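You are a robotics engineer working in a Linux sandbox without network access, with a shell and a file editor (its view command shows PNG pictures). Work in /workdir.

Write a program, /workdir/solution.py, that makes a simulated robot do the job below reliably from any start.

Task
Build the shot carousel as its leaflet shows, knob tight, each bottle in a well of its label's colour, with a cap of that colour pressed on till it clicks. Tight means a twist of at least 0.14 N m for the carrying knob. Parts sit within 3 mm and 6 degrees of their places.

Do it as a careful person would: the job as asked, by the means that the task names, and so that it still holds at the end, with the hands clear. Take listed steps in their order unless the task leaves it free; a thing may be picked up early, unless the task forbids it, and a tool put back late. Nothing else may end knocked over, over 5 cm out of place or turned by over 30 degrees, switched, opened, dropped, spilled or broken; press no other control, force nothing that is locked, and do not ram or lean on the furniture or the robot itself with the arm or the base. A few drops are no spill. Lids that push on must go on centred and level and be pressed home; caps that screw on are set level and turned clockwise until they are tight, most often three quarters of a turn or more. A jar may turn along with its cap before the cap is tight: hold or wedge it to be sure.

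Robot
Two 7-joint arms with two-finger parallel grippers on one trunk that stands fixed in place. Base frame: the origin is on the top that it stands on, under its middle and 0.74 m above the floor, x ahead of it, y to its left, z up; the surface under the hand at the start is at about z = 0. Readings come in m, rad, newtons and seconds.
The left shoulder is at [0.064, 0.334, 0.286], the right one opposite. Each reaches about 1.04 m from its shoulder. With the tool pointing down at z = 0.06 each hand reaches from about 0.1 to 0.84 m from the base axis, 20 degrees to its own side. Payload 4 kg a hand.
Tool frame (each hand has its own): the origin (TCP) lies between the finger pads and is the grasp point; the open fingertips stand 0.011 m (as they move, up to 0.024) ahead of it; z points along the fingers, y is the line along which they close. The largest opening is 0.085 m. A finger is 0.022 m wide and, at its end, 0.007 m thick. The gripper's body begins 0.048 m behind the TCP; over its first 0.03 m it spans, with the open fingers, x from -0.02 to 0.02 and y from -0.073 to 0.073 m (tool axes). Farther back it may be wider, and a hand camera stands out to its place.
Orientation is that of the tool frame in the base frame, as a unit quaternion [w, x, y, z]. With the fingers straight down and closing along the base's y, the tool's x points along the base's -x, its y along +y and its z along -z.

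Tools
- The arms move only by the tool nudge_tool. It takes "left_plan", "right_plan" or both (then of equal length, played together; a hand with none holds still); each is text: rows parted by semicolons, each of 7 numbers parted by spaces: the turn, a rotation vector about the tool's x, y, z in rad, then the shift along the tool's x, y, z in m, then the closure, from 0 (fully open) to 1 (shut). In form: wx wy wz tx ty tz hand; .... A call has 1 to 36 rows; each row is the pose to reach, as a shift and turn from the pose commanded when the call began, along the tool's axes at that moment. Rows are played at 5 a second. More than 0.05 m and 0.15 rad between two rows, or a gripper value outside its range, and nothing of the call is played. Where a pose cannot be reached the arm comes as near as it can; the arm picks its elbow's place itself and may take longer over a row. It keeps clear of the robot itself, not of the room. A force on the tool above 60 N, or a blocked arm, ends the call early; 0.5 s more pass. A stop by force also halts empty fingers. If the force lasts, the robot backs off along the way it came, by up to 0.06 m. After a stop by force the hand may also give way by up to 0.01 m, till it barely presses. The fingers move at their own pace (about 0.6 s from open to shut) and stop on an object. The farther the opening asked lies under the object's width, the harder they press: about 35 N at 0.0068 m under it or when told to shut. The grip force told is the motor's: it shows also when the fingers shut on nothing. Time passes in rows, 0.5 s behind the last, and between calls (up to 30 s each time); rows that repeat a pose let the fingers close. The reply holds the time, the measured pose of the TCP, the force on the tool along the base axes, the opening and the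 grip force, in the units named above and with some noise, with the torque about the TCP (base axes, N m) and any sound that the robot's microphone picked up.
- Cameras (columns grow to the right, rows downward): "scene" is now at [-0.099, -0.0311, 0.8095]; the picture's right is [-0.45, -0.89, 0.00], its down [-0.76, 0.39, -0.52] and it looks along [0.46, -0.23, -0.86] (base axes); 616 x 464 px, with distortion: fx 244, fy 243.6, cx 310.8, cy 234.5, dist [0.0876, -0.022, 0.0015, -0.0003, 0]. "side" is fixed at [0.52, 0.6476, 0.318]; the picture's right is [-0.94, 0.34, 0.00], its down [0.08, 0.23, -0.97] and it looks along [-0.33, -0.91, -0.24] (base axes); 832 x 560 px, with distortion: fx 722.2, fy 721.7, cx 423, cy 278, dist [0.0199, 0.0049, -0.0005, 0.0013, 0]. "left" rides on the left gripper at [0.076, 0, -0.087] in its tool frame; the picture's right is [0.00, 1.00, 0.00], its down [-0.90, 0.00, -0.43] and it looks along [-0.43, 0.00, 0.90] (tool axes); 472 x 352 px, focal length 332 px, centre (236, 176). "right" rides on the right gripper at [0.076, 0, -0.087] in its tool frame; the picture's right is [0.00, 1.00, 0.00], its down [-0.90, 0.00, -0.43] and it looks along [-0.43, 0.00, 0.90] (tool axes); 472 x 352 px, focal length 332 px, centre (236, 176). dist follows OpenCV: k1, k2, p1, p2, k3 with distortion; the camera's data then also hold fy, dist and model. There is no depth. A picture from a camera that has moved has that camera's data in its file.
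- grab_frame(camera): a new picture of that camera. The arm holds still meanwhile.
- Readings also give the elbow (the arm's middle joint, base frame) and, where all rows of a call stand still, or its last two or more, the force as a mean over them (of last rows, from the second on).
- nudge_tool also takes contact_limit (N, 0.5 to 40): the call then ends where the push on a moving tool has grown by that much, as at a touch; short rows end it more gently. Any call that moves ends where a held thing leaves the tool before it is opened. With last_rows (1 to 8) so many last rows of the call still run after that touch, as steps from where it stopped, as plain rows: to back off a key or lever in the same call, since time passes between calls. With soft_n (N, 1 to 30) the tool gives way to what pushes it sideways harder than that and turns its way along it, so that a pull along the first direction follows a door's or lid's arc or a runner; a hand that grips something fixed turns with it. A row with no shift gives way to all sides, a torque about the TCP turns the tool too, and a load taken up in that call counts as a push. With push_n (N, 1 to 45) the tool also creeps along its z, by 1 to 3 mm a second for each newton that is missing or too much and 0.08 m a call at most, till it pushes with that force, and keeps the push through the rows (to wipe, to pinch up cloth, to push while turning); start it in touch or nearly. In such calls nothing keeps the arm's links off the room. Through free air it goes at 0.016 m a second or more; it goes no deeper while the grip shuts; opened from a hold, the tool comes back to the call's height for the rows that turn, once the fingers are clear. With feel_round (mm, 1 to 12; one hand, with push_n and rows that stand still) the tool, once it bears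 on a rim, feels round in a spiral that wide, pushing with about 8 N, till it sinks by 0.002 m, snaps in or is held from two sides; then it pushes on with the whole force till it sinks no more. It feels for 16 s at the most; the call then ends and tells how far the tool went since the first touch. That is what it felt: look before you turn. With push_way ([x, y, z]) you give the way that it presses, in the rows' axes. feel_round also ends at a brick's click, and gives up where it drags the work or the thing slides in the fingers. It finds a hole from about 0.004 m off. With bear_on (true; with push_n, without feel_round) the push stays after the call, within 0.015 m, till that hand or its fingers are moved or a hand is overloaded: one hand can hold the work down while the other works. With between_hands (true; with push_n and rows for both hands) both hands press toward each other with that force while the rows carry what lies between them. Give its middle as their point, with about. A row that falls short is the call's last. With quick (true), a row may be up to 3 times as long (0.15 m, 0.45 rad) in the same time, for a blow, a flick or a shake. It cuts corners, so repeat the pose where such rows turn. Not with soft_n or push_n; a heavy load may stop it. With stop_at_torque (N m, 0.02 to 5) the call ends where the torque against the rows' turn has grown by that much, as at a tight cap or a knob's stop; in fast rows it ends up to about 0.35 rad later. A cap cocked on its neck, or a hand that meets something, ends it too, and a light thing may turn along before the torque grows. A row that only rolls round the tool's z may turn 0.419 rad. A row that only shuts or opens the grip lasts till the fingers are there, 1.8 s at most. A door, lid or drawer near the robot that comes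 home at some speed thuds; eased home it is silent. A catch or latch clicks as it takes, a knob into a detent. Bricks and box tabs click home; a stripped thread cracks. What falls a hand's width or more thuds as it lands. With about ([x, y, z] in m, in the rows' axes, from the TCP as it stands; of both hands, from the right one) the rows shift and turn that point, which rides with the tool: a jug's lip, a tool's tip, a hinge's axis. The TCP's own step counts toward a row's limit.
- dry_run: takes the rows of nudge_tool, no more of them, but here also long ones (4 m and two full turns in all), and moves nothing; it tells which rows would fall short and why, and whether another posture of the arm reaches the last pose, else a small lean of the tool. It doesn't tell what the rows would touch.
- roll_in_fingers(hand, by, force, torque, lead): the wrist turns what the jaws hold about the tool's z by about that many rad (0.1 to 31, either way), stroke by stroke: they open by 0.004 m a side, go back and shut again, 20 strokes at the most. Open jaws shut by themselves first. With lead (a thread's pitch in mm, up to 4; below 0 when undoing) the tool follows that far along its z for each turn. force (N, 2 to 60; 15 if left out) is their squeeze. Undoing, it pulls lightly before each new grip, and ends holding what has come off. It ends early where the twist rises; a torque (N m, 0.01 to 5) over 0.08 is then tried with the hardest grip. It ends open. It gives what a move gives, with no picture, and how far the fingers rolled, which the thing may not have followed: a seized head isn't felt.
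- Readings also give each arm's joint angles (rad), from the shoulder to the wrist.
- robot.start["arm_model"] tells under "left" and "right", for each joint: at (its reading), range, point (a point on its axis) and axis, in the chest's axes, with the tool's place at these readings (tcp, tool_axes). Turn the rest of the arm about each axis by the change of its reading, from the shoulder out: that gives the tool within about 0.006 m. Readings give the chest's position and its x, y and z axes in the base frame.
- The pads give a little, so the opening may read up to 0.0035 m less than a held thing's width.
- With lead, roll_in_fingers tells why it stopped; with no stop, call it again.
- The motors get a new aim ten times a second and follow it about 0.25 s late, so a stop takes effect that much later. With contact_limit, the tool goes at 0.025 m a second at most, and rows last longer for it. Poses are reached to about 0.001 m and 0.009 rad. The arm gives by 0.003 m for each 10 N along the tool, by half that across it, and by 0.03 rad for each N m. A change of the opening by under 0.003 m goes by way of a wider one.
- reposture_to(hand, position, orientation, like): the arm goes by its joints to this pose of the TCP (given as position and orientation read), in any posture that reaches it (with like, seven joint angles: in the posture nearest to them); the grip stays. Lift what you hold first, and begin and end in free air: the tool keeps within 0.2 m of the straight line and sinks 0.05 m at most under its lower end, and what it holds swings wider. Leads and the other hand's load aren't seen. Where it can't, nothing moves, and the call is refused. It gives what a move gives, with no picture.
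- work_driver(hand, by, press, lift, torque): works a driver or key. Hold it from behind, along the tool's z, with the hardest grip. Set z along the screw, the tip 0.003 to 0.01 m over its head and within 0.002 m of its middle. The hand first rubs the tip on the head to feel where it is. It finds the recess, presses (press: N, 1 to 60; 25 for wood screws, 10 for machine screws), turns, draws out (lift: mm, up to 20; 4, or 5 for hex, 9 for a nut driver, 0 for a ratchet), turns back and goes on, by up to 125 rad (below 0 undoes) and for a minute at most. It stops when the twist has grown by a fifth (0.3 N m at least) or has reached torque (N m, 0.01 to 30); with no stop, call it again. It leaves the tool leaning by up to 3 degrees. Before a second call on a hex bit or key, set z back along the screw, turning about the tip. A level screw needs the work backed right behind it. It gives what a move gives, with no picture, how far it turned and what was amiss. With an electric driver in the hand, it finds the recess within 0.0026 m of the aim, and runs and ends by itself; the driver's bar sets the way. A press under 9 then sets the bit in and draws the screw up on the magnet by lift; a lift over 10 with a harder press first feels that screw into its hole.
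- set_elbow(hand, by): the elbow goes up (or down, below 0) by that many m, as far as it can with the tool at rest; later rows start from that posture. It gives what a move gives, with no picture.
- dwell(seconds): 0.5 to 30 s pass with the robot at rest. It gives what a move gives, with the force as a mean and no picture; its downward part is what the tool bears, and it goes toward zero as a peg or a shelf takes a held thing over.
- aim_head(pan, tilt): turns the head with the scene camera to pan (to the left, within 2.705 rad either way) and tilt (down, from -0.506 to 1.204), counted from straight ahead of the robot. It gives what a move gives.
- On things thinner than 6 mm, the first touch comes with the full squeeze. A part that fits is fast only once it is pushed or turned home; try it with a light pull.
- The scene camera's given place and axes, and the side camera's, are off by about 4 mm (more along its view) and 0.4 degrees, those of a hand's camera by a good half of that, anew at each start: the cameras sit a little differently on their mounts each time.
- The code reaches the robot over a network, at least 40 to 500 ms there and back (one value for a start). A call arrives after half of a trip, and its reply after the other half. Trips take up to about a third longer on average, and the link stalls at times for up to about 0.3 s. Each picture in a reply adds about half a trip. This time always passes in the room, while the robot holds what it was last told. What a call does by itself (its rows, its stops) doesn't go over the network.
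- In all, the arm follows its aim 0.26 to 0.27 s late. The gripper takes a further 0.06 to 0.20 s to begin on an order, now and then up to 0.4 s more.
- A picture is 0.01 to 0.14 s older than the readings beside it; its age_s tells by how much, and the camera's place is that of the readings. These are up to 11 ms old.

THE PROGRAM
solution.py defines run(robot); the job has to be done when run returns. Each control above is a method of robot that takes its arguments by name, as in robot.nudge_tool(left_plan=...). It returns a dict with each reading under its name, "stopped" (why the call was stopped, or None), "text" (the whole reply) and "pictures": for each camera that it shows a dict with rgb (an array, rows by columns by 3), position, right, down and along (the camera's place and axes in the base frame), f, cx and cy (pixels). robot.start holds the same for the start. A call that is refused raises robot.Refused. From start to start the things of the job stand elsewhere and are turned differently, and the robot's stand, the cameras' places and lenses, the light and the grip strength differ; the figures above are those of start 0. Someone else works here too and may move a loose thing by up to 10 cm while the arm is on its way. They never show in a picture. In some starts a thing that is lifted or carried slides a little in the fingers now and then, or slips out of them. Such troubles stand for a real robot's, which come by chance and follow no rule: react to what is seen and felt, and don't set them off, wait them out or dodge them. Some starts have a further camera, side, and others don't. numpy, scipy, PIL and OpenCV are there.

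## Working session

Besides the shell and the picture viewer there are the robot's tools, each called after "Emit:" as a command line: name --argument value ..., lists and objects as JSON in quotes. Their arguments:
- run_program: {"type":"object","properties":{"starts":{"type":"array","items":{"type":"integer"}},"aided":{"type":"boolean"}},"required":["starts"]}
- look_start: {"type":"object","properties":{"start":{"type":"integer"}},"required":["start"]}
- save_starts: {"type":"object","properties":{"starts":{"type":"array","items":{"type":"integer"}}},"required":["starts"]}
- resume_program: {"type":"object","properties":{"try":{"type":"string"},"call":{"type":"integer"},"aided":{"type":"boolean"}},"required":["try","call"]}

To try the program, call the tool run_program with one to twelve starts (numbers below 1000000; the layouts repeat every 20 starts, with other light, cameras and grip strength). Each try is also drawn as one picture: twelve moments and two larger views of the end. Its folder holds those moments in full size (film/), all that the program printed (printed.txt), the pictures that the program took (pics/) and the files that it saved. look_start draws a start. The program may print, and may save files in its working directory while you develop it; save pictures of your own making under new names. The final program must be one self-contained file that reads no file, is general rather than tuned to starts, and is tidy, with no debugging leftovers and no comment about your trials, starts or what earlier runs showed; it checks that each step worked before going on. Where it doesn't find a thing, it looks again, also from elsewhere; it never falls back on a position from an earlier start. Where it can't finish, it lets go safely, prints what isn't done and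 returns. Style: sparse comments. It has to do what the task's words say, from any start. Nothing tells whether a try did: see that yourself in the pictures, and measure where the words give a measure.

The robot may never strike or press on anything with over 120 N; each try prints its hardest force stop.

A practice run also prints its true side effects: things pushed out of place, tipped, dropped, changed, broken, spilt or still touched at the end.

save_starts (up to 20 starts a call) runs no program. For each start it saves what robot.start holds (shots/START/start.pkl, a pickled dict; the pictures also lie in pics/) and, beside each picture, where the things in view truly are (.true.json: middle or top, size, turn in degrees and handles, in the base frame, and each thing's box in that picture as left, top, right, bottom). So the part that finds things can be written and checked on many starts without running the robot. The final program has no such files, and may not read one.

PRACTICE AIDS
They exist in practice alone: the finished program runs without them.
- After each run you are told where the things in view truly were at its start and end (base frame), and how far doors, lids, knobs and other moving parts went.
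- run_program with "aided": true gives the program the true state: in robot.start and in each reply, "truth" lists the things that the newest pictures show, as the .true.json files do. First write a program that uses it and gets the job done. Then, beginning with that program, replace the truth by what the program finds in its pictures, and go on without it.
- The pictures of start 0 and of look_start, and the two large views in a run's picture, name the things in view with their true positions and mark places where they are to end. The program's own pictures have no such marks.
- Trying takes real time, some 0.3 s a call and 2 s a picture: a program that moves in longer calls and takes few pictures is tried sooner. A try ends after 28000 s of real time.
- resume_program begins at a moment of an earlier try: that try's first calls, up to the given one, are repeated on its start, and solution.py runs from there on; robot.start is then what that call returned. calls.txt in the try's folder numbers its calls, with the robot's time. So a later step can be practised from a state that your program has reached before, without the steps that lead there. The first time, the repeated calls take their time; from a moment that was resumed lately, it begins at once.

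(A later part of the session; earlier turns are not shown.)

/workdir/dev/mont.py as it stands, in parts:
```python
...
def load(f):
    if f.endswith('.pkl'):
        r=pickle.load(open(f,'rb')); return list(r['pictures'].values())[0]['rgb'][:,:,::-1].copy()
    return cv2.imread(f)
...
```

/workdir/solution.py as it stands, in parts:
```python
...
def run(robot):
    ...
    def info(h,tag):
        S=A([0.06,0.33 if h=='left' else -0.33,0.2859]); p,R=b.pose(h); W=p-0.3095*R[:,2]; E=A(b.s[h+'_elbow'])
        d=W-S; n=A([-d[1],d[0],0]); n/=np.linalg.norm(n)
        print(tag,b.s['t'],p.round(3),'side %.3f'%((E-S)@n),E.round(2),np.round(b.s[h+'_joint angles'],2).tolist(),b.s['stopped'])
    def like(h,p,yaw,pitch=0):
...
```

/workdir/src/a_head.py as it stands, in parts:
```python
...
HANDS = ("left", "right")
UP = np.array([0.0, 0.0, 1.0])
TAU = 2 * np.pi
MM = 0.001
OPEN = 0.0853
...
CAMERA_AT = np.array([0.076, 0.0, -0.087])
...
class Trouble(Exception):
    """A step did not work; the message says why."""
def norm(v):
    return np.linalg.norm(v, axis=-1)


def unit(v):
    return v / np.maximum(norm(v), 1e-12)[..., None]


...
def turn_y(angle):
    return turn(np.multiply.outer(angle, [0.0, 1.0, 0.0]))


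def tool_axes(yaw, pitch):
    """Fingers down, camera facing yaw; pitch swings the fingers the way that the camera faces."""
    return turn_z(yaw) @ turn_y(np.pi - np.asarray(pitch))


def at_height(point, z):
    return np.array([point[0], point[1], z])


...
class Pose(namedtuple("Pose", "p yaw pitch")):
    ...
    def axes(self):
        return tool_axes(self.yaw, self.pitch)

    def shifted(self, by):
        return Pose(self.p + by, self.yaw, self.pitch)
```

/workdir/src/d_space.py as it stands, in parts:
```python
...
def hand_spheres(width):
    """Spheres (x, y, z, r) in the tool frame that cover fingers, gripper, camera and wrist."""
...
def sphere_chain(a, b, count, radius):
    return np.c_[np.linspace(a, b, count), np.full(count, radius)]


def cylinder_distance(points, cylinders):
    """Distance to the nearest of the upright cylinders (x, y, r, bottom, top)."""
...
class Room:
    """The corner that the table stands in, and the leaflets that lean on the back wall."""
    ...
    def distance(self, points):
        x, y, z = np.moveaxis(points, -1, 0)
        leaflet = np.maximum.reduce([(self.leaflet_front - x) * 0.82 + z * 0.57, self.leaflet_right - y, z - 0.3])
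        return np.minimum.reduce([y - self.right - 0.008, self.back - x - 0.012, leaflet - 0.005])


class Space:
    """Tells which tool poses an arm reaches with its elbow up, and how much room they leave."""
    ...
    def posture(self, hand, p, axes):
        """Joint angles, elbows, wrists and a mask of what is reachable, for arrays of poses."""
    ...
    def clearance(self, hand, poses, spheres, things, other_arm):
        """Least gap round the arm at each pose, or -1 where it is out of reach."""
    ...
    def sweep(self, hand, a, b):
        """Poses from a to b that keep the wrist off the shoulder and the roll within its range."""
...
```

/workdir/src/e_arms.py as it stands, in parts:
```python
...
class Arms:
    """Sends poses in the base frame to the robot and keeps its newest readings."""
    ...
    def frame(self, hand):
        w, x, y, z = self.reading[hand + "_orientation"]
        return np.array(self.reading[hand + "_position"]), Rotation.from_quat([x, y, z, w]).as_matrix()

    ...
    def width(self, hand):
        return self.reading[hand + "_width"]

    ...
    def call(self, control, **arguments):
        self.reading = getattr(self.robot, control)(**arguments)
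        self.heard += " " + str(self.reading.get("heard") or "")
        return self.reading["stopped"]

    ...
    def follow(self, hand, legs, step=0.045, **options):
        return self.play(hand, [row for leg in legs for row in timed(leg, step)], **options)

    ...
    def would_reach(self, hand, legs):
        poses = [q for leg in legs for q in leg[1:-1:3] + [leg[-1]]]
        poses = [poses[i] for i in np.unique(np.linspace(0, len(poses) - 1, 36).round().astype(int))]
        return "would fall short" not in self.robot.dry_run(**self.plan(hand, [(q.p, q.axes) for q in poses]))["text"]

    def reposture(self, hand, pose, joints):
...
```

View /tmp/m.png

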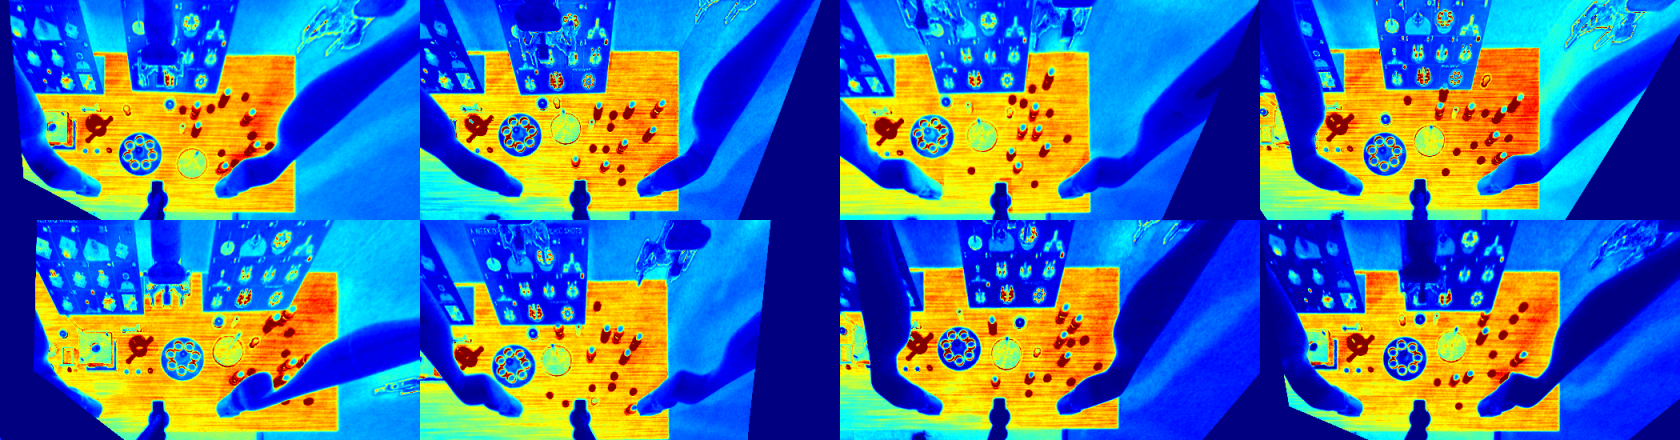

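```bash
cd /workdir; cat > src/c_vision.py <<'E'
# ---------------------------------------------------------------- seeing

class View:
    """A picture with its camera."""

    def __init__(self, picture):
        self.rgb = np.asarray(picture["rgb"], np.float32)
        self.log = np.log(self.rgb + 8)
        self.eye = np.array(picture["position"], float)
        self.axes = np.array([picture["right"], picture["down"], picture["along"]], float)
        self.focal = np.array([picture["f"], picture.get("fy", picture["f"])])
        self.centre = np.array([picture["cx"], picture["cy"]]) - 0.5
        self.dist = np.array(picture.get("dist", np.zeros(5)), float)

    def project(self, points):
        q = (points - self.eye) @ self.axes.T
        x, y = np.moveaxis(np.clip(q[..., :2] / np.maximum(q[..., 2:], 1e-4), -1.5, 1.5), -1, 0)
        k1, k2, p1, p2, k3 = self.dist
        r = x * x + y * y
        gain = 1 + r * (k1 + r * (k2 + r * k3))
        bent = [x * gain + 2 * p1 * x * y + p2 * (r + 2 * x * x), y * gain + p1 * (r + 2 * y * y) + 2 * p2 * x * y]
        return np.stack(bent, axis=-1) * self.focal + self.centre


def sample(image, pixels):
    grid = pixels.astype(np.float32).reshape(len(pixels), -1, 2)
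    return cv2.remap(image, grid, None, cv2.INTER_LINEAR).reshape(pixels.shape[:-1] + image.shape[2:])


def level_grid(xs, ys, z):
    return np.stack(np.broadcast_arrays(xs[:, None], ys[None, :], z), axis=-1)


def find_room(view):
    """Finds where the wooden top ends at the two walls and at the leaflet."""
    step = 0.004
    xs, ys = np.arange(0, 1.1, step), np.arange(-1.4, 0.8, step)
    log = sample(view.log, view.project(level_grid(xs, ys, 0.0)))
    warmth, shown = log[..., 1] - log[..., 2], log[..., 0] > 2
    near = shown & (xs[:, None] < 0.45) & (abs(ys) < 0.3)
    wood = ndimage.binary_opening(warmth > 0.75 * np.median(warmth[near]), iterations=2)
    labels, count = ndimage.label(wood)
    wood = np.isin(labels, 1 + np.flatnonzero(ndimage.sum(wood, labels, range(1, count + 1)) * step ** 2 > 0.01))
    other = shown & ~wood
    votes = (np.roll(wood, -2, 1) & np.roll(wood, -8, 1) & np.roll(other, 2, 1) & np.roll(other, 8, 1)).sum(axis=0)
    right = np.argmax(ndimage.uniform_filter1d(votes * (ys < -0.35) * 1.0, 3))
    ends = np.roll(wood, 2, 0) & np.roll(other, -2, 0) & np.roll(other, -3, 0)
    beside = ends[:, right:right + int(0.3 / step)].sum(axis=1)
    back = np.argmax(ndimage.uniform_filter1d(beside * (xs > 0.55) * 1.0, 3))
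    before = ends[:, right:right + int(0.85 / step)].sum(axis=1)
    front = np.argmax(ndimage.uniform_filter1d(before * (abs(xs[back] - 0.21 - xs) < 0.06) * 1.0, 3))
    foot = ndimage.binary_opening(wood[front - 5] & ~wood[front + 2:front + 5].all(axis=0), iterations=4)
    edge = ndimage.binary_opening(other[front + 2:front + 5].any(axis=0), iterations=6)
    edge[:right + int(0.1 / step)] = False
    if min(votes[right], beside[back], before[front]) * step < 0.08 or not edge.any():
        return None
    return Room(ys[right], xs[back], xs[front], ys[np.argmax(edge)])


E
sed -i '/foot = ndimage.binary_opening/d' src/c_vision.py
cat > src/f_moves.py <<'E'
class Mover:
    """Takes the hands from place to place, one at work and the other parked high."""

    def __init__(self, robot):
        self.robot = robot
        self.arms = Arms(robot)
        self.space = Space(robot.start)
        self.parking = {}
        for hand, azimuth in zip(HANDS, (0.7, 0.1)):
            out = 0.3 * np.array([np.cos(azimuth), np.sin(azimuth), 0])
            self.parking[hand] = Pose(at_height(self.space.shoulder[hand] + out, 0.5), azimuth + np.pi, 0.0)

    def other_arm(self, hand, parked=True):
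        other = HANDS[hand == "left"]
        pose = self.parking[other] if parked else self.arms.pose(other)
        _, elbow, wrist, _ = self.space.posture(other, pose.p[None], pose.axes[None])
        return np.vstack([sphere_chain(self.space.shoulder[other] + 0.08 * UP, elbow[0], 6, 0.065),
                          sphere_chain(elbow[0], wrist[0], 5, 0.06), sphere_chain(wrist[0], pose.p + 0.05 * UP, 5, 0.09)])

    def straighten(self, hand, slack):
        """Stands the elbow upright again once it has drifted sideways."""
        pose = self.arms.pose(hand)
        joints, elbow, _, ok = self.space.posture(hand, pose.p[None], pose.axes[None])
        now = np.array(self.arms.reading[hand + "_elbow"])
        drift = norm(now - elbow[0])
        twisted = abs(self.arms.reading[hand + "_joint angles"][2]) > 1.5
        if ok[0] and (twisted or drift > slack or (drift > 0.02 and self.space.room.distance(now) < 0.09)):
            self.arms.reposture(hand, pose, joints[0])

    def routes(self, hand, here, goal, floor):
        shoulder = self.space.shoulder[hand]
        middle = unit(at_height((here.p + goal.p) / 2 - shoulder, 0))
        detours = [None] + [shoulder + 0.38 * way for way in (middle, unit(at_height([0.33, 0] - shoulder[:2], 0)))]
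        for detour in detours:
            for z in max(floor, min(here.p[2], goal.p[2])) + np.array([0, 0.025, 0.05, 0.08, 0.11, 0.15, 0.2, 0.27]):
                a, b = (q.shifted(max(z - q.p[2], 0) * UP) for q in (here, goal))
                stops = [a, b]
                if detour is not None:
                    stops.insert(1, Pose(at_height(detour, z), np.arctan2(*(shoulder - detour)[1::-1]), 0.0))
                across = [self.space.sweep(hand, *pair) for pair in zip(stops, stops[1:])]
                rise, sink = (self.space.sweep(hand, *pair) for pair in ((here, a), (b, goal)))
                yield [rise] * (a.p[2] > here.p[2] + MM).item() + across + [sink] * (b.p[2] > goal.p[2] + MM).item()

    def travel(self, hand, goal, things, load=np.zeros((0, 4)), floor=0.0, parked=True):
        """Goes by the lowest clear route; level legs keep the TCP above floor."""
        here = self.arms.pose(hand)
        spheres = np.vstack([hand_spheres(self.arms.width(hand)), load])
        other = self.other_arm(hand, parked)
        start = self.space.clearance(hand, [here], spheres, things, other)[0]
        for legs in self.routes(hand, here, goal, floor):
            gaps = self.space.clearance(hand, [q for leg in legs for q in leg], spheres, things, other)
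            needed = np.minimum(np.maximum.accumulate(np.maximum(gaps, start)), 0) - 3 * MM
            if (gaps < needed).any() or gaps[-1] < -0.5 or not self.arms.would_reach(hand, legs):
                continue
            stopped = self.arms.follow(hand, legs)
            if stopped or norm(self.arms.frame(hand)[0] - goal.p) > 0.008:
                raise Trouble(f"the {hand} hand was stopped on its way: {stopped}")
            return True
        return False

    def park(self, hand, things, parked=True):
        if norm(self.arms.pose(hand).p - self.parking[hand].p) > 0.01:
            if not self.travel(hand, self.parking[hand], things, floor=0.2, parked=parked):
                raise Trouble(f"the {hand} hand finds no way to its parking place")
            self.straighten(hand, 0.03)


E
cat > dev/survey_job.py <<'E'
import pickle,time
class Rec:
    def __init__(s,robot):
        s._r=robot; s.start=robot.start; s.Refused=robot.Refused; s.last=robot.start; s.n=0
    def __getattr__(s,name):
        f=getattr(s._r,name)
        def g(**k):
            r=f(**k)
            if 'left_position' in r: s.last=r
            if name=='dry_run' and 'short' in r['text']: print('   DRY',r['text'][:300])
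            if name=='grab_frame':
                s.n+=1; pickle.dump({**s.last,**r},open(f'g{s.n:03d}.pkl','wb'))
            return r
        return g
def run(robot):
    t0=time.time()
    robot=Rec(robot)
    m=Mover(robot); m.space.room=room=find_room(View(robot.start['pictures']['scene']))
    things=[(0,0,2,0,0.16)]
    print(robot.dry_run(left_plan='0 0 0 0 0 -0.01 0')['text'])
    for h in HANDS:
        m.arms.call('set_elbow',hand=h,by=0.2); m.park(h,things,parked=False)
    def look(target,hands):
        for h in hands:
            c=[]
            here=m.arms.pose(h)
            for pitch in (-0.2,0.1,0.4):
                for yaw in np.arange(24)*TAU/24:
                    R=tool_axes(yaw,pitch); ray=R@turn_y(-0.446+0.1)@UP
                    q=Pose(target-0.42*ray-R@CAMERA_AT,yaw,pitch)
                    if cylinder_distance(np.linspace(target,target-0.42*ray,20),m.space.stands).min()>0: c.append(q)
            if not c: return
            g=m.space.clearance(h,c,hand_spheres(OPEN),things,m.other_arm(h))
            c=[q for q,x in zip(c,g) if x>0.01]
            c.sort(key=lambda q:len(m.space.sweep(h,here,q))+30*q.pitch)
            for q in c[:3]:
                if q.pitch>0 and h==hands[0] and len(hands)>2: break
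                m.park(HANDS[h=='left'],things)
                if m.travel(h,q,things):
                    m.straighten(h,0.08); robot.grab_frame(camera=h); return
        print('no view',target)
    for i,y in enumerate(room.right+np.array([0.72,0.44,0.16])):
        for x in (0.12,0.32,0.52)[::1 if i%2 else -1]:
            look(np.array([x,y,0.02]),('left','right','left') if y>-0.1 else ('right',))
    print(room,'real',time.time()-t0)
E
cat src/a_head.py src/c_vision.py src/d_space.py src/e_arms.py src/f_moves.py dev/survey_job.py > solution.py
python3 -c "
from solution import *
for s in range(20):
    r=find_room(View(pickle.load(open(f'shots/{s}/start.pkl','rb'))['pictures']['scene'])); print(s,r and np.round([r.right,r.back,r.back-r.leaflet_front,r.leaflet_right-r.right],3))
"
```

```text
0 [-0.676  0.724  0.188  0.388]
1 [-0.356  0.692  0.204  0.252]
2 [-0.488  0.76   0.204  0.344]
3 [-0.496  0.74   0.212  0.368]
4 [-0.448  0.736  0.204  0.324]
5 [-0.492  0.752  0.204  0.384]
6 [-0.4    0.628  0.164  0.564]
7 [-0.6    0.76   0.212  0.34 ]
8 [-0.484  0.748  0.2    0.34 ]
9 [-0.44   0.744  0.2    0.332]
10 [-0.484  0.74   0.2    0.34 ]
11 [-0.496  0.752  0.216  0.364]
12 [-0.488  0.732  0.192  0.348]
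13 [-0.544  0.748  0.216  0.368]
14 [-0.44   0.688  0.196  0.392]
15 [-0.892  0.736  0.196  0.212]
16 [-0.44   0.696  0.228  0.412]
17 [-0.596  0.76   0.204  0.316]
18 [-0.696  0.74   0.2    0.332]
19 [-0.452  0.692  0.192  0.332]
```

```bash
cd /workdir; python3 - <<'E'
s=open('src/c_vision.py').read()
i=s.index('def find_room')
s=s[:i]+'''def find_room(views):
    """Finds where the wooden top ends at the two walls and at the leaflet."""
    step = 0.004
    xs, ys = np.arange(-0.04, 1.1, step), np.arange(-1.4, 0.8, step)
    wood = np.zeros((len(xs), len(ys)), bool)
    for view in views:
        log = sample(view.log, view.project(level_grid(xs, ys, 0.0)))
        warmth = log[..., 1] - log[..., 2]
        near = (log[..., 0] > 2) & (xs[:, None] < 0.45) & (abs(ys) < 0.3)
        wood |= ndimage.binary_opening(warmth > 0.78 * np.median(warmth[near]), iterations=2)
    labels, count = ndimage.label(wood)
    wood = np.isin(labels, 1 + np.flatnonzero(ndimage.sum(wood, labels, range(1, count + 1)) * step ** 2 > 0.006))
    right = np.argmax(wood.sum(axis=0) * step > 0.06)
    back = len(xs) - 1 - np.argmax(wood.sum(axis=1)[::-1] * step > 0.08)
    ends = (np.roll(wood, 2, 0) & ~np.roll(wood, -2, 0))[:, right:right + int(0.85 / step)].sum(axis=1)
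    front = np.argmax(ndimage.uniform_filter1d(ends * (abs(xs[back] - 0.21 - xs) < 0.06) * 1.0, 3))
    covered = ndimage.binary_opening(wood[front + 2:back].mean(axis=0) < 0.25, iterations=20)
    covered &= ~wood[front + 2:front + 5].any(axis=0) & (ys > ys[right] + 0.12)
    if ends[front] * step < 0.1 or not covered.any() or ys[right] > -0.38:
        return None
    return Room(ys[right], xs[back], xs[front], ys[np.argmax(covered)])


'''
open('src/c_vision.py','w').write(s)
s=open('dev/survey_job.py').read()
s=s.replace("m.space.room=room=find_room(View(robot.start['pictures']['scene']))","""views=[View(robot.start['pictures']['scene'])]
    for h in HANDS: m.arms.call('set_elbow',hand=h,by=0.2)
    views.append(View(robot.grab_frame(camera='scene')['pictures']['scene'])); m.space.room=room=find_room(views); print(room,m.arms.reading['right_elbow'])""").replace("""        m.arms.call('set_elbow',hand=h,by=0.2); m.park(h,things,parked=False)
""","""        m.park(h,things,parked=False)
    views.append(View(robot.grab_frame(camera='scene')['pictures']['scene'])); m.space.room=room=find_room(views); print(m.arms.reading['right_joint angles'])
""")
open('dev/survey_job.py','w').write(s)
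E
cat src/a_head.py src/c_vision.py src/d_space.py src/e_arms.py src/f_moves.py dev/survey_job.py > solution.py
python3 -c "
from solution import *
for s in range(20):
    r=find_room([View(pickle.load(open(f'shots/{s}/start.pkl','rb'))['pictures']['scene'])]); print(s,r and np.round([r.right,r.back,r.back-r.leaflet_front,r.leaflet_right-r.right],3),end='; ')
"
```

```text
0 [-0.676  0.736  0.2    0.388]; 1 [-0.444  0.692  0.204  0.344]; 2 [-0.488  0.756  0.2    0.344]; 3 [-0.492  0.74   0.212  0.364]; 4 [-0.448  0.736  0.204  0.328]; 5 [-0.492  0.748  0.2    0.388]; 6 [-0.5    0.748  0.2    0.34 ]; 7 [-0.6    0.76   0.212  0.344]; 8 [-0.484  0.748  0.2    0.34 ]; 9 [-0.44   0.744  0.2    0.34 ]; 10 [-0.484  0.74   0.2    0.34 ]; 11 [-0.496  0.748  0.212  0.364]; 12 [-0.488  0.728  0.188  0.352]; 13 [-0.544  0.748  0.216  0.376]; 14 [-0.436  0.684  0.192  0.388]; 15 [-0.892  0.736  0.196  0.22 ]; 16 [-0.44   0.696  0.228  0.416]; 17 [-0.596  0.76   0.204  0.32 ]; 18 [-0.696  0.744  0.204  0.336]; 19 [-0.452  0.692  0.192  0.332]; 
```

Emit:
run_program --starts '[1,15]' --aided true

```text
start 1: the program crashed; ended at 7 s after 22 calls; force stops 0; side effects: none; picture: runs/009_start1/film.png
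truly, at the start (base frame, m): carousel foot middle [0.298, 0.115, 0.075], turned -86.0 degrees; bearing ring middle [0.436, 0.169, 0.006], turned -80.0 degrees; day turntable middle [0.244, 0.337, 0.027], turned -80.0 degrees; ginger shot bottle middle [0.126, 0.097, 0.042], turned 143.0 degrees; turmeric shot bottle middle [0.115, -0.07, 0.042], turned 89.0 degrees; ginger shot bottle middle [0.28, -0.139, 0.042], turned -79.0 degrees; turmeric shot bottle middle [0.326, -0.013, 0.042], turned 80.0 degrees; ginger shot bottle middle [0.443, -0.27, 0.042], turned 31.0 degrees; turmeric shot bottle middle [0.521, -0.19, 0.042], turned 45.0 degrees; ginger shot bottle middle [0.321, -0.323, 0.042], turned -90.0 degrees; column sleeve middle [0.447, -0.182, 0.025], turned 141.0 degrees; green shot cap middle [0.131, -0.169, 0.009], turned 114.0 degrees; orange shot cap middle [0.361, -0.1, 0.009], turned -173.0 degrees; green shot cap middle [0.211, -0.142, 0.009], turned 35.0 degrees; orange shot cap middle [0.17, 0.014, 0.009], turned 57.0 degrees; green shot cap middle [0.236, -0.057, 0.009], turned 30.0 degrees
truly, at the end (base frame, m): carousel foot middle [0.298, 0.115, 0.075], turned -86.0 degrees; bearing ring middle [0.436, 0.169, 0.006], turned -80.0 degrees; day turntable middle [0.244, 0.337, 0.027], turned -80.0 degrees; ginger shot bottle middle [0.126, 0.097, 0.042], turned 143.0 degrees; turmeric shot bottle middle [0.115, -0.07, 0.042], turned 89.0 degrees; ginger shot bottle middle [0.28, -0.139, 0.042], turned -79.0 degrees; turmeric shot bottle middle [0.326, -0.013, 0.042], turned 80.0 degrees; ginger shot bottle middle [0.443, -0.27, 0.042], turned 31.0 degrees; turmeric shot bottle middle [0.521, -0.19, 0.042], turned 45.0 degrees; ginger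 shot bottle middle [0.321, -0.323, 0.042], turned -90.0 degrees; column sleeve middle [0.447, -0.182, 0.025], turned 141.0 degrees; green shot cap middle [0.131, -0.169, 0.009], turned 114.0 degrees; orange shot cap middle [0.361, -0.1, 0.009], turned -173.0 degrees; green shot cap middle [0.211, -0.142, 0.009], turned 35.0 degrees; orange shot cap middle [0.17, 0.014, 0.009], turned 57.0 degrees; green shot cap middle [0.236, -0.057, 0.009], turned 30.0 degrees
 another posture of the arm reaches the last pose)
   DRY left hand would fall short: row 10, 11, 12, 13 (row 10: joint 6, 7 at its end (1 is at the shoulder); short by 0.026 m and 2.199 rad; another posture of the arm reaches the last pose)
   DRY left hand would fall short: row 10, 11, 12, 13 (row 10: joint 6, 7 at its end (1 is at the shoulder); short by 0.027 m and 2.269 rad; another posture of the arm reaches the last pose)
   DRY left hand would fall short: row 11, 12, 13, 14 (row 11: joint 6, 7 at its end (1 is at the shoulder); short by 0.029 m and 2.374 rad; another posture of the arm reaches the last pose)
   DRY left hand would fall short: row 11, 12, 13, 14 (row 11: joint 6, 7 at its end (1 is at the shoulder); short by 0.031 m and 2.531 rad; another posture of the arm reaches the last pose)
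   DRY left hand would fall short: row 10, 11, 12, 13 (row 10: joint 6, 7 at its end (1 is at the shoulder); short by 0.031 m and 2.077 rad; another posture of the arm reaches the last pose)
   DRY left hand would fall short: row 12, 13, 14, 15 (row 12: joint 6, 7 at its end (1 is at the shoulder); short by 0.032 m and 2.112 rad; another posture of the arm reaches the last pose)
   DRY left hand would fall short: row 12, 13, 14, 15 (row 12: joint 6, 7 at its end (1 is at the shoulder); short by 0.033 m and 2.182 rad; another posture of the arm reaches the last pose)
   DRY left hand would fall short: row 12, 13, 14, 15 (row 12: joint 6, 7 at its end (1 is at the shoulder); short by 0.035 m and 2.234 rad; another posture of the arm reaches the last pose)
   DRY left hand would fall short: row 13, 14, 15, 16 (row 13: joint 6, 7 at its end (1 is at the shoulder); short by 0.036 m and 2.286 rad; another posture of the arm reaches the last pose)
   DRY left hand would fall short: row 13, 14, 15, 16 (row 13: joint 6, 7 at its end (1 is at the shoulder); short by 0.036 m and 2.391 rad; another posture of the arm reaches the last pose)
Traceback (most recent call last):
  File "solution.py", line 441, in run
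    m.park(h,things,parked=False)
    ~~~~~~^^^^^^^^^^^^^^^^^^^^^^^
  File "solution.py", line 414, in park
    raise Trouble(f"the {hand} hand finds no way to its parking place")
<run_path>.Trouble: the left hand finds no way to its parking place

start 15: the program crashed; ended at 8 s after 25 calls; force stops 0; side effects: none; picture: runs/009_start15/film.png
truly, at the start (base frame, m): carousel foot middle [0.34, -0.34, 0.075], turned -90.0 degrees; bearing ring middle [0.49, -0.296, 0.006], turned -109.0 degrees; day turntable middle [0.305, -0.116, 0.027], turned 8.0 degrees; ginger shot bottle middle [0.255, -0.61, 0.042], turned 85.0 degrees; turmeric shot bottle middle [0.457, -0.538, 0.042], turned 79.0 degrees; ginger shot bottle middle [0.493, -0.609, 0.042], turned -122.0 degrees; turmeric shot bottle middle [0.117, -0.482, 0.042], turned 122.0 degrees; ginger shot bottle middle [0.198, -0.371, 0.042], turned 69.0 degrees; turmeric shot bottle middle [0.183, -0.579, 0.042], turned 60.0 degrees; ginger shot bottle middle [0.279, -0.706, 0.042], turned 175.0 degrees; column sleeve middle [0.473, -0.369, 0.025], turned 29.0 degrees; green shot cap middle [0.239, -0.455, 0.009], turned -145.0 degrees; orange shot cap middle [0.433, -0.644, 0.009], turned -81.0 degrees; green shot cap middle [0.329, -0.626, 0.009], turned -44.0 degrees; orange shot cap middle [0.175, -0.498, 0.009], turned -171.0 degrees; green shot cap middle [0.092, -0.623, 0.009], turned -12.0 degrees
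truly, at the end (base frame, m): carousel foot middle [0.34, -0.34, 0.075], turned -90.0 degrees; bearing ring middle [0.49, -0.296, 0.006], turned -109.0 degrees; day turntable middle [0.305, -0.116, 0.027], turned 8.0 degrees; ginger shot bottle middle [0.255, -0.61, 0.042], turned 85.0 degrees; turmeric shot bottle middle [0.457, -0.538, 0.042], turned 79.0 degrees; ginger shot bottle middle [0.493, -0.609, 0.042], turned -122.0 degrees; turmeric shot bottle middle [0.117, -0.482, 0.042], turned 122.0 degrees; ginger shot bottle middle [0.198, -0.371, 0.042], turned 69.0 degrees; turmeric shot bottle middle [0.183, -0.579, 0.042], turned 60.0 degrees; ginger shot bottle middle [0.279, -0.706, 0.042], turned 175.0 degrees; column sleeve middle [0.473, -0.369, 0.025], turned 29.0 degrees; green shot cap middle [0.239, -0.455, 0.009], turned -145.0 degrees; orange shot cap middle [0.433, -0.644, 0.009], turned -81.0 degrees; green shot cap middle [0.329, -0.626, 0.009], turned -44.0 degrees; orange shot cap middle [0.175, -0.498, 0.009], turned -171.0 degrees; green shot cap middle [0.092, -0.623, 0.009], turned -12.0 degrees
.025 rad; another posture of the arm reaches the last pose)
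   DRY left hand would fall short: row 12, 13, 14, 15 (row 12: joint 6, 7 at its end (1 is at the shoulder); short by 0.026 m and 2.094 rad; another posture of the arm reaches the last pose)
   DRY left hand would fall short: row 12, 13, 14, 15 (row 12: joint 6, 7 at its end (1 is at the shoulder); short by 0.026 m and 2.182 rad; another posture of the arm reaches the last pose)
   DRY left hand would fall short: row 13, 14, 15, 16 (row 13: joint 6, 7 at its end (1 is at the shoulder); short by 0.029 m and 2.321 rad; another posture of the arm reaches the last pose)
   DRY left hand would fall short: row 11, 12, 13 (row 11: joint 6, 7 at its end (1 is at the shoulder); short by 0.03 m and 2.025 rad; another posture of the arm reaches the last pose)
   DRY left hand would fall short: row 13, 14, 15 (row 13: joint 6, 7 at its end (1 is at the shoulder); short by 0.031 m and 2.059 rad; another posture of the arm reaches the last pose)
   DRY left hand would fall short: row 12, 13, 14, 15 (row 12: joint 6, 7 at its end (1 is at the shoulder); short by 0.031 m and 2.007 rad; another posture of the arm reaches the last pose)
   DRY left hand would fall short: row 12, 13, 14, 15 (row 12: joint 6, 7 at its end (1 is at the shoulder); short by 0.031 m and 2.059 rad; another posture of the arm reaches the last pose)
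   DRY left hand would fall short: row 13, 14, 15, 16 (row 13: joint 6, 7 at its end (1 is at the shoulder); short by 0.032 m and 2.112 rad; another posture of the arm reaches the last pose)
   DRY left hand would fall short: row 13, 14, 15, 16 (row 13: joint 6, 7 at its end (1 is at the shoulder); short by 0.034 m and 2.199 rad; another posture of the arm reaches the last pose)
   DRY left hand would fall short: row 14, 15, 16, 17 (row 14: joint 6, 7 at its end (1 is at the shoulder); short by 0.036 m and 2.286 rad; another posture of the arm reaches the last pose)
Traceback (most recent call last):
  File "solution.py", line 441, in run
    m.park(h,things,parked=False)
    ~~~~~~^^^^^^^^^^^^^^^^^^^^^^^
  File "solution.py", line 414, in park
    raise Trouble(f"the {hand} hand finds no way to its parking place")
<run_path>.Trouble: the left hand finds no way to its parking place
```

```bash
ls /workdir/runs
```

```text
002_start1
003_start2
004_start2
005_start2
006_start2
007_start2
008_start15
009_start1
009_start15
```

```bash
cd /workdir; head -4 runs/009_start1/printed.txt | cut -c1-250; cat > dev/kin.py <<'E'
import numpy as np,pickle
from scipy.spatial.transform import Rotation as Rot
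class Kin:
    def __init__(s,m):
        s.at=np.array(m['at']); s.pt=np.array(m['point'])+[0,0,.2859]; s.ax=np.array(m['axis']); s.ax/=np.linalg.norm(s.ax,axis=1)[:,None]
        s.tcp=np.array(m['tcp'])+[0,0,.2859]; s.R=np.array(m['tool_axes']).T; s.rng=np.array(m['range']); s.q=s.at.copy()
    def fk(s,q):
        Rs=Rot.from_rotvec(s.ax*(q-s.at)[:,None]).as_matrix(); R=np.eye(3); t=np.zeros(3); P=[];A=[]
        for i in range(7):
            P.append(R@s.pt[i]+t); A.append(R@s.ax[i]); t=t+R@(s.pt[i]-Rs[i]@s.pt[i]); R=R@Rs[i]
        return R@s.tcp+t,R@s.R,np.array(P),np.array(A)
    def ik(s,q,p,R):
        for it in range(25):
            a,Ra,P,A=s.fk(q); e=np.r_[p-a,Rot.from_matrix(R@Ra.T).as_rotvec()]
            if np.abs(e).max()<2e-4: break
            J=np.vstack([np.cross(A,a-P).T,A.T]); d=J.T@np.linalg.solve(J@J.T+1e-4*np.eye(6),e)
            q=np.clip(q+d*min(1,0.2/np.abs(d).max()),*s.rng.T)
        return q,np.linalg.norm(e[:3])+0.1*np.linalg.norm(e[3:])
E
cat > /tmp/s.py <<'E'
import sys; sys.path[:0]=['/workdir/dev','/workdir']
from kin import *
from solution import *
d=pickle.load(open('shots/15/start.pkl','rb')); K=Kin(d['arm_model']['right'])
q=np.array([-0.64, 0.15, 0.01, 1.73, -0.0, 1.26, 2.22]); p0=np.array([.35,-.55,.3])
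for p in [(0.35,-0.1,0.3),(0.2,0.0,0.3),(0.5,-0.3,0.3),(0.35,-0.55,0.3)]:
    for x in np.linspace(p0,p,12): q,e=K.ik(q,x,tool_axes(-1.57,0))
    p0=p; print(q.round(2))
class R: pass
for s in (1,6,15,5,9):
  d=pickle.load(open(f'shots/{s}/start.pkl','rb')); R.start=d; m=Mover(R)
  for h in HANDS:
    K=Kin(d['arm_model'][h]); q=K.q
    for x in m.space.sweep(h,m.arms.pose(h),m.parking[h].shifted(-0.06*UP)): q,e=K.ik(q,x.p,x.axes)
    print(s,h,q.round(2),round(e,3),K.fk(q)[2][3].round(2),m.space.posture(h,x.p[None],x.axes[None])[0].round(2))
E
python3 /tmp/s.py
```

```text
Room(right=np.float64(-0.44399999999999906), back=np.float64(0.6919999999999994), leaflet_front=np.float64(0.4879999999999996), leaflet_right=np.float64(-0.09999999999999876)) [0.1461, -0.2513, 0.6921]
every row is in reach
   DRY left hand would fall short: row 7, 8 (row 7: joint 6, 7 at its end (1 is at the shoulder); short by 0.031 m and 2.443 rad; another posture of the arm reaches the last pose)
   DRY left hand would fall short: row 9, 10 (row 9: joint 6, 7 at its end (1 is at the shoulder); short by 0.03 m and 2.461 rad; another posture of the arm reaches the last pose)
[ 0.16  0.22 -0.62  1.68  0.13  1.28  0.76]
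[ 0.53  0.21 -0.76  1.71  0.15  1.28  0.24]
[-0.22  0.36 -0.4   1.47  0.14  1.34  1.37]
[-0.82  0.16 -0.2   1.71  0.03  1.27  2.19]
1 left [-0.35 -0.04  0.34  1.47  0.01  1.71 -0.01] 0.0 [0.04 0.33 0.71] [[-0.7  -0.03 -0.    1.46 -0.    1.71 -0.  ]]
1 right [-1.82  0.   -1.87  1.44  0.    1.71  0.05] 0.0 [ 0.05 -0.32  0.71] [[ 0.1  -0.03 -0.    1.46 -0.    1.71 -0.  ]]
6 left [ 0.08 -0.06  0.73  1.48  0.04  1.71 -0.04] 0.0 [0.04 0.34 0.71] [[-0.7  -0.03 -0.    1.46 -0.    1.71 -0.  ]]
6 right [-3.05 -0.8  -1.08  0.03 -0.95  2.04 -3.05] 0.622 [ 0.36 -0.29  0.57] [[ 0.1  -0.03 -0.    1.46 -0.    1.71 -0.  ]]
15 left [ 0.09 -0.06  0.74  1.48  0.04  1.71 -0.05] 0.0 [0.04 0.34 0.71] [[-0.7  -0.03 -0.    1.46 -0.    1.71 -0.  ]]
15 right [-0.46 -0.01 -0.54  1.45 -0.01  1.71  0.02] 0.0 [ 0.05 -0.33  0.71] [[ 0.1  -0.03 -0.    1.46 -0.    1.71 -0.  ]]
5 left [-0.69 -0.03  0.01  1.46  0.    1.71  0.  ] 0.0 [0.05 0.33 0.71] [[-0.7  -0.03 -0.    1.46 -0.    1.71 -0.  ]]
5 right [-0.72 -0.01 -0.8   1.44 -0.01  1.71  0.03] 0.0 [ 0.05 -0.33  0.71] [[ 0.1  -0.03 -0.    1.46 -0.    1.71 -0.  ]]
9 left [-0.73 -0.03 -0.02  1.46 -0.    1.71  0.01] 0.0 [0.05 0.33 0.71] [[-0.7  -0.03 -0.    1.46 -0.    1.71 -0.  ]]
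9 right [-0.34 -0.02 -0.42  1.45 -0.01  1.71  0.02] 0.0 [ 0.05 -0.33  0.71] [[ 0.1  -0.03 -0.    1.46 -0.    1.71 -0.  ]]
```

```bash
cd /workdir; ls src dev
sed -i 's/self.space.shoulder\[hand\] + out, 0.5)/self.space.shoulder[hand] + out, 0.44)/; s/out = 0.3 \* np.array/out = 0.315 * np.array/' src/f_moves.py
sed -i "s/print('   DRY',r\['text'\]\[:300\])/open('dry.txt','a').write(r['text']+'\\\\n')/" dev/survey_job.py
cat src/a_head.py src/c_vision.py src/d_space.py src/e_arms.py src/f_moves.py dev/survey_job.py > solution.py; python3 -c "import solution"; grep -n "dry.txt" solution.py
```

```text
dev:
__pycache__
base0.py
cam0.py
kin.py
mont.py
survey_job.py

src:
a_head.py
c_vision.py
d_space.py
e_arms.py
f_moves.py
427:            if name=='dry_run' and 'short' in r['text']: open('dry.txt','a').write(r['text']+'\n')
```

Emit:
run_program --starts '[1,15]' --aided true

```text
start 1: the program crashed; ended at 7 s after 22 calls; force stops 0; side effects: none; picture: runs/010_start1/film.png
truly, at the start (base frame, m): carousel foot middle [0.298, 0.115, 0.075], turned -86.0 degrees; bearing ring middle [0.436, 0.169, 0.006], turned -80.0 degrees; day turntable middle [0.244, 0.337, 0.027], turned -80.0 degrees; ginger shot bottle middle [0.126, 0.097, 0.042], turned 143.0 degrees; turmeric shot bottle middle [0.115, -0.07, 0.042], turned 89.0 degrees; ginger shot bottle middle [0.28, -0.139, 0.042], turned -79.0 degrees; turmeric shot bottle middle [0.326, -0.013, 0.042], turned 80.0 degrees; ginger shot bottle middle [0.443, -0.27, 0.042], turned 31.0 degrees; turmeric shot bottle middle [0.521, -0.19, 0.042], turned 45.0 degrees; ginger shot bottle middle [0.321, -0.323, 0.042], turned -90.0 degrees; column sleeve middle [0.447, -0.182, 0.025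], turned 141.0 degrees; green shot cap middle [0.131, -0.169, 0.009], turned 114.0 degrees; orange shot cap middle [0.361, -0.1, 0.009], turned -173.0 degrees; green shot cap middle [0.211, -0.142, 0.009], turned 35.0 degrees; orange shot cap middle [0.17, 0.014, 0.009], turned 57.0 degrees; green shot cap middle [0.236, -0.057, 0.009], turned 30.0 degrees
truly, at the end (base frame, m): carousel foot middle [0.298, 0.115, 0.075], turned -86.0 degrees; bearing ring middle [0.436, 0.169, 0.006], turned -80.0 degrees; day turntable middle [0.244, 0.337, 0.027], turned -80.0 degrees; ginger shot bottle middle [0.126, 0.097, 0.042], turned 143.0 degrees; turmeric shot bottle middle [0.115, -0.07, 0.042], turned 89.0 degrees; ginger shot bottle middle [0.28, -0.139, 0.042], turned -79.0 degrees; turmeric shot bottle middle [0.326, -0.013, 0.042], turned 80.0 degrees; ginger shot bottle middle [0.443, -0.27, 0.042], turned 31.0 degrees; turmeric shot bottle middle [0.521, -0.19, 0.042], turned 45.0 degrees; ginger shot bottle middle [0.321, -0.323, 0.042], turned -90.0 degrees; column sleeve middle [0.447, -0.182, 0.025], turned 141.0 degrees; green shot cap middle [0.131, -0.169, 0.009], turned 114.0 degrees; orange shot cap middle [0.361, -0.1, 0.009], turned -173.0 degrees; green shot cap middle [0.211, -0.142, 0.009], turned 35.0 degrees; orange shot cap middle [0.17, 0.014, 0.009], turned 57.0 degrees; green shot cap middle [0.236, -0.057, 0.009], turned 30.0 degrees
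Room(right=np.float64(-0.44399999999999906), back=np.float64(0.6919999999999994), leaflet_front=np.float64(0.4879999999999996), leaflet_right=np.float64(-0.09999999999999876)) [0.1461, -0.2513, 0.6921]
every row is in reach
Traceback (most recent call last):
  File "solution.py", line 441, in run
    m.park(h,things,parked=False)
    ~~~~~~^^^^^^^^^^^^^^^^^^^^^^^
  File "solution.py", line 414, in park
    raise Trouble(f"the {hand} hand finds no way to its parking place")
<run_path>.Trouble: the left hand finds no way to its parking place

start 15: the program crashed; ended at 8 s after 25 calls; force stops 0; side effects: none; picture: runs/010_start15/film.png
truly, at the start (base frame, m): carousel foot middle [0.34, -0.34, 0.075], turned -90.0 degrees; bearing ring middle [0.49, -0.296, 0.006], turned -109.0 degrees; day turntable middle [0.305, -0.116, 0.027], turned 8.0 degrees; ginger shot bottle middle [0.255, -0.61, 0.042], turned 85.0 degrees; turmeric shot bottle middle [0.457, -0.538, 0.042], turned 79.0 degrees; ginger shot bottle middle [0.493, -0.609, 0.042], turned -122.0 degrees; turmeric shot bottle middle [0.117, -0.482, 0.042], turned 122.0 degrees; ginger shot bottle middle [0.198, -0.371, 0.042], turned 69.0 degrees; turmeric shot bottle middle [0.183, -0.579, 0.042], turned 60.0 degrees; ginger shot bottle middle [0.279, -0.706, 0.042], turned 175.0 degrees; column sleeve middle [0.473, -0.369, 0.025], turned 29.0 degrees; green shot cap middle [0.239, -0.455, 0.009], turned -145.0 degrees; orange shot cap middle [0.433, -0.644, 0.009], turned -81.0 degrees; green shot cap middle [0.329, -0.626, 0.009], turned -44.0 degrees; orange shot cap middle [0.175, -0.498, 0.009], turned -171.0 degrees; green shot cap middle [0.092, -0.623, 0.009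], turned -12.0 degrees
truly, at the end (base frame, m): carousel foot middle [0.34, -0.34, 0.075], turned -90.0 degrees; bearing ring middle [0.49, -0.296, 0.006], turned -109.0 degrees; day turntable middle [0.305, -0.116, 0.027], turned 8.0 degrees; ginger shot bottle middle [0.255, -0.61, 0.042], turned 85.0 degrees; turmeric shot bottle middle [0.457, -0.538, 0.042], turned 79.0 degrees; ginger shot bottle middle [0.493, -0.609, 0.042], turned -122.0 degrees; turmeric shot bottle middle [0.117, -0.482, 0.042], turned 122.0 degrees; ginger shot bottle middle [0.198, -0.371, 0.042], turned 69.0 degrees; turmeric shot bottle middle [0.183, -0.579, 0.042], turned 60.0 degrees; ginger shot bottle middle [0.279, -0.706, 0.042], turned 175.0 degrees; column sleeve middle [0.473, -0.369, 0.025], turned 29.0 degrees; green shot cap middle [0.239, -0.455, 0.009], turned -145.0 degrees; orange shot cap middle [0.433, -0.644, 0.009], turned -81.0 degrees; green shot cap middle [0.329, -0.626, 0.009], turned -44.0 degrees; orange shot cap middle [0.175, -0.498, 0.009], turned -171.0 degrees; green shot cap middle [0.092, -0.623, 0.009], turned -12.0 degrees
Room(right=np.float64(-0.8919999999999995), back=np.float64(0.7359999999999993), leaflet_front=np.float64(0.5399999999999995), leaflet_right=np.float64(-0.6719999999999993)) [0.0924, -0.5021, 0.6694]
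every row is in reach
Traceback (most recent call last):
  File "solution.py", line 441, in run
    m.park(h,things,parked=False)
    ~~~~~~^^^^^^^^^^^^^^^^^^^^^^^
  File "solution.py", line 414, in park
    raise Trouble(f"the {hand} hand finds no way to its parking place")
<run_path>.Trouble: the left hand finds no way to its parking place
```

```bash
cd /workdir/runs; for d in 010*; do echo $d; wc -l $d/calls.txt; cut -c1-220 $d/dry.txt | head -5; done
```

```text
010_start1
22 010_start1/calls.txt
left hand would fall short: row 7, 8 (row 7: joint 6, 7 at its end (1 is at the shoulder); short by 0.027 m and 2.217 rad; another posture of the arm reaches the last pose)
left hand would fall short: row 9, 10 (row 9: joint 6, 7 at its end (1 is at the shoulder); short by 0.026 m and 2.234 rad; another posture of the arm reaches the last pose)
left hand would fall short: row 9, 10 (row 9: joint 6, 7 at its end (1 is at the shoulder); short by 0.026 m and 2.234 rad; another posture of the arm reaches the last pose)
left hand would fall short: row 9, 10 (row 9: joint 6, 7 at its end (1 is at the shoulder); short by 0.026 m and 2.251 rad; another posture of the arm reaches the last pose)
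left hand would fall short: row 10, 11, 12 (row 10: joint 6, 7 at its end (1 is at the shoulder); short by 0.027 m and 2.356 rad; another posture of the arm reaches the last pose)
010_start15
25 010_start15/calls.txt
left hand would fall short: row 8, 9 (row 8: joint 6, 7 at its end (1 is at the shoulder); short by 0.03 m and 2.251 rad; another posture of the arm reaches the last pose)
left hand would fall short: row 10, 11 (row 10: joint 6, 7 at its end (1 is at the shoulder); short by 0.029 m and 2.199 rad; another posture of the arm reaches the last pose)
left hand would fall short: row 10, 11 (row 10: joint 6, 7 at its end (1 is at the shoulder); short by 0.03 m and 2.217 rad; another posture of the arm reaches the last pose)
left hand would fall short: row 10, 11 (row 10: joint 6, 7 at its end (1 is at the shoulder); short by 0.029 m and 2.234 rad; another posture of the arm reaches the last pose)
left hand would fall short: row 11, 12 (row 11: joint 6, 7 at its end (1 is at the shoulder); short by 0.029 m and 2.234 rad; another posture of the arm reaches the last pose)
```

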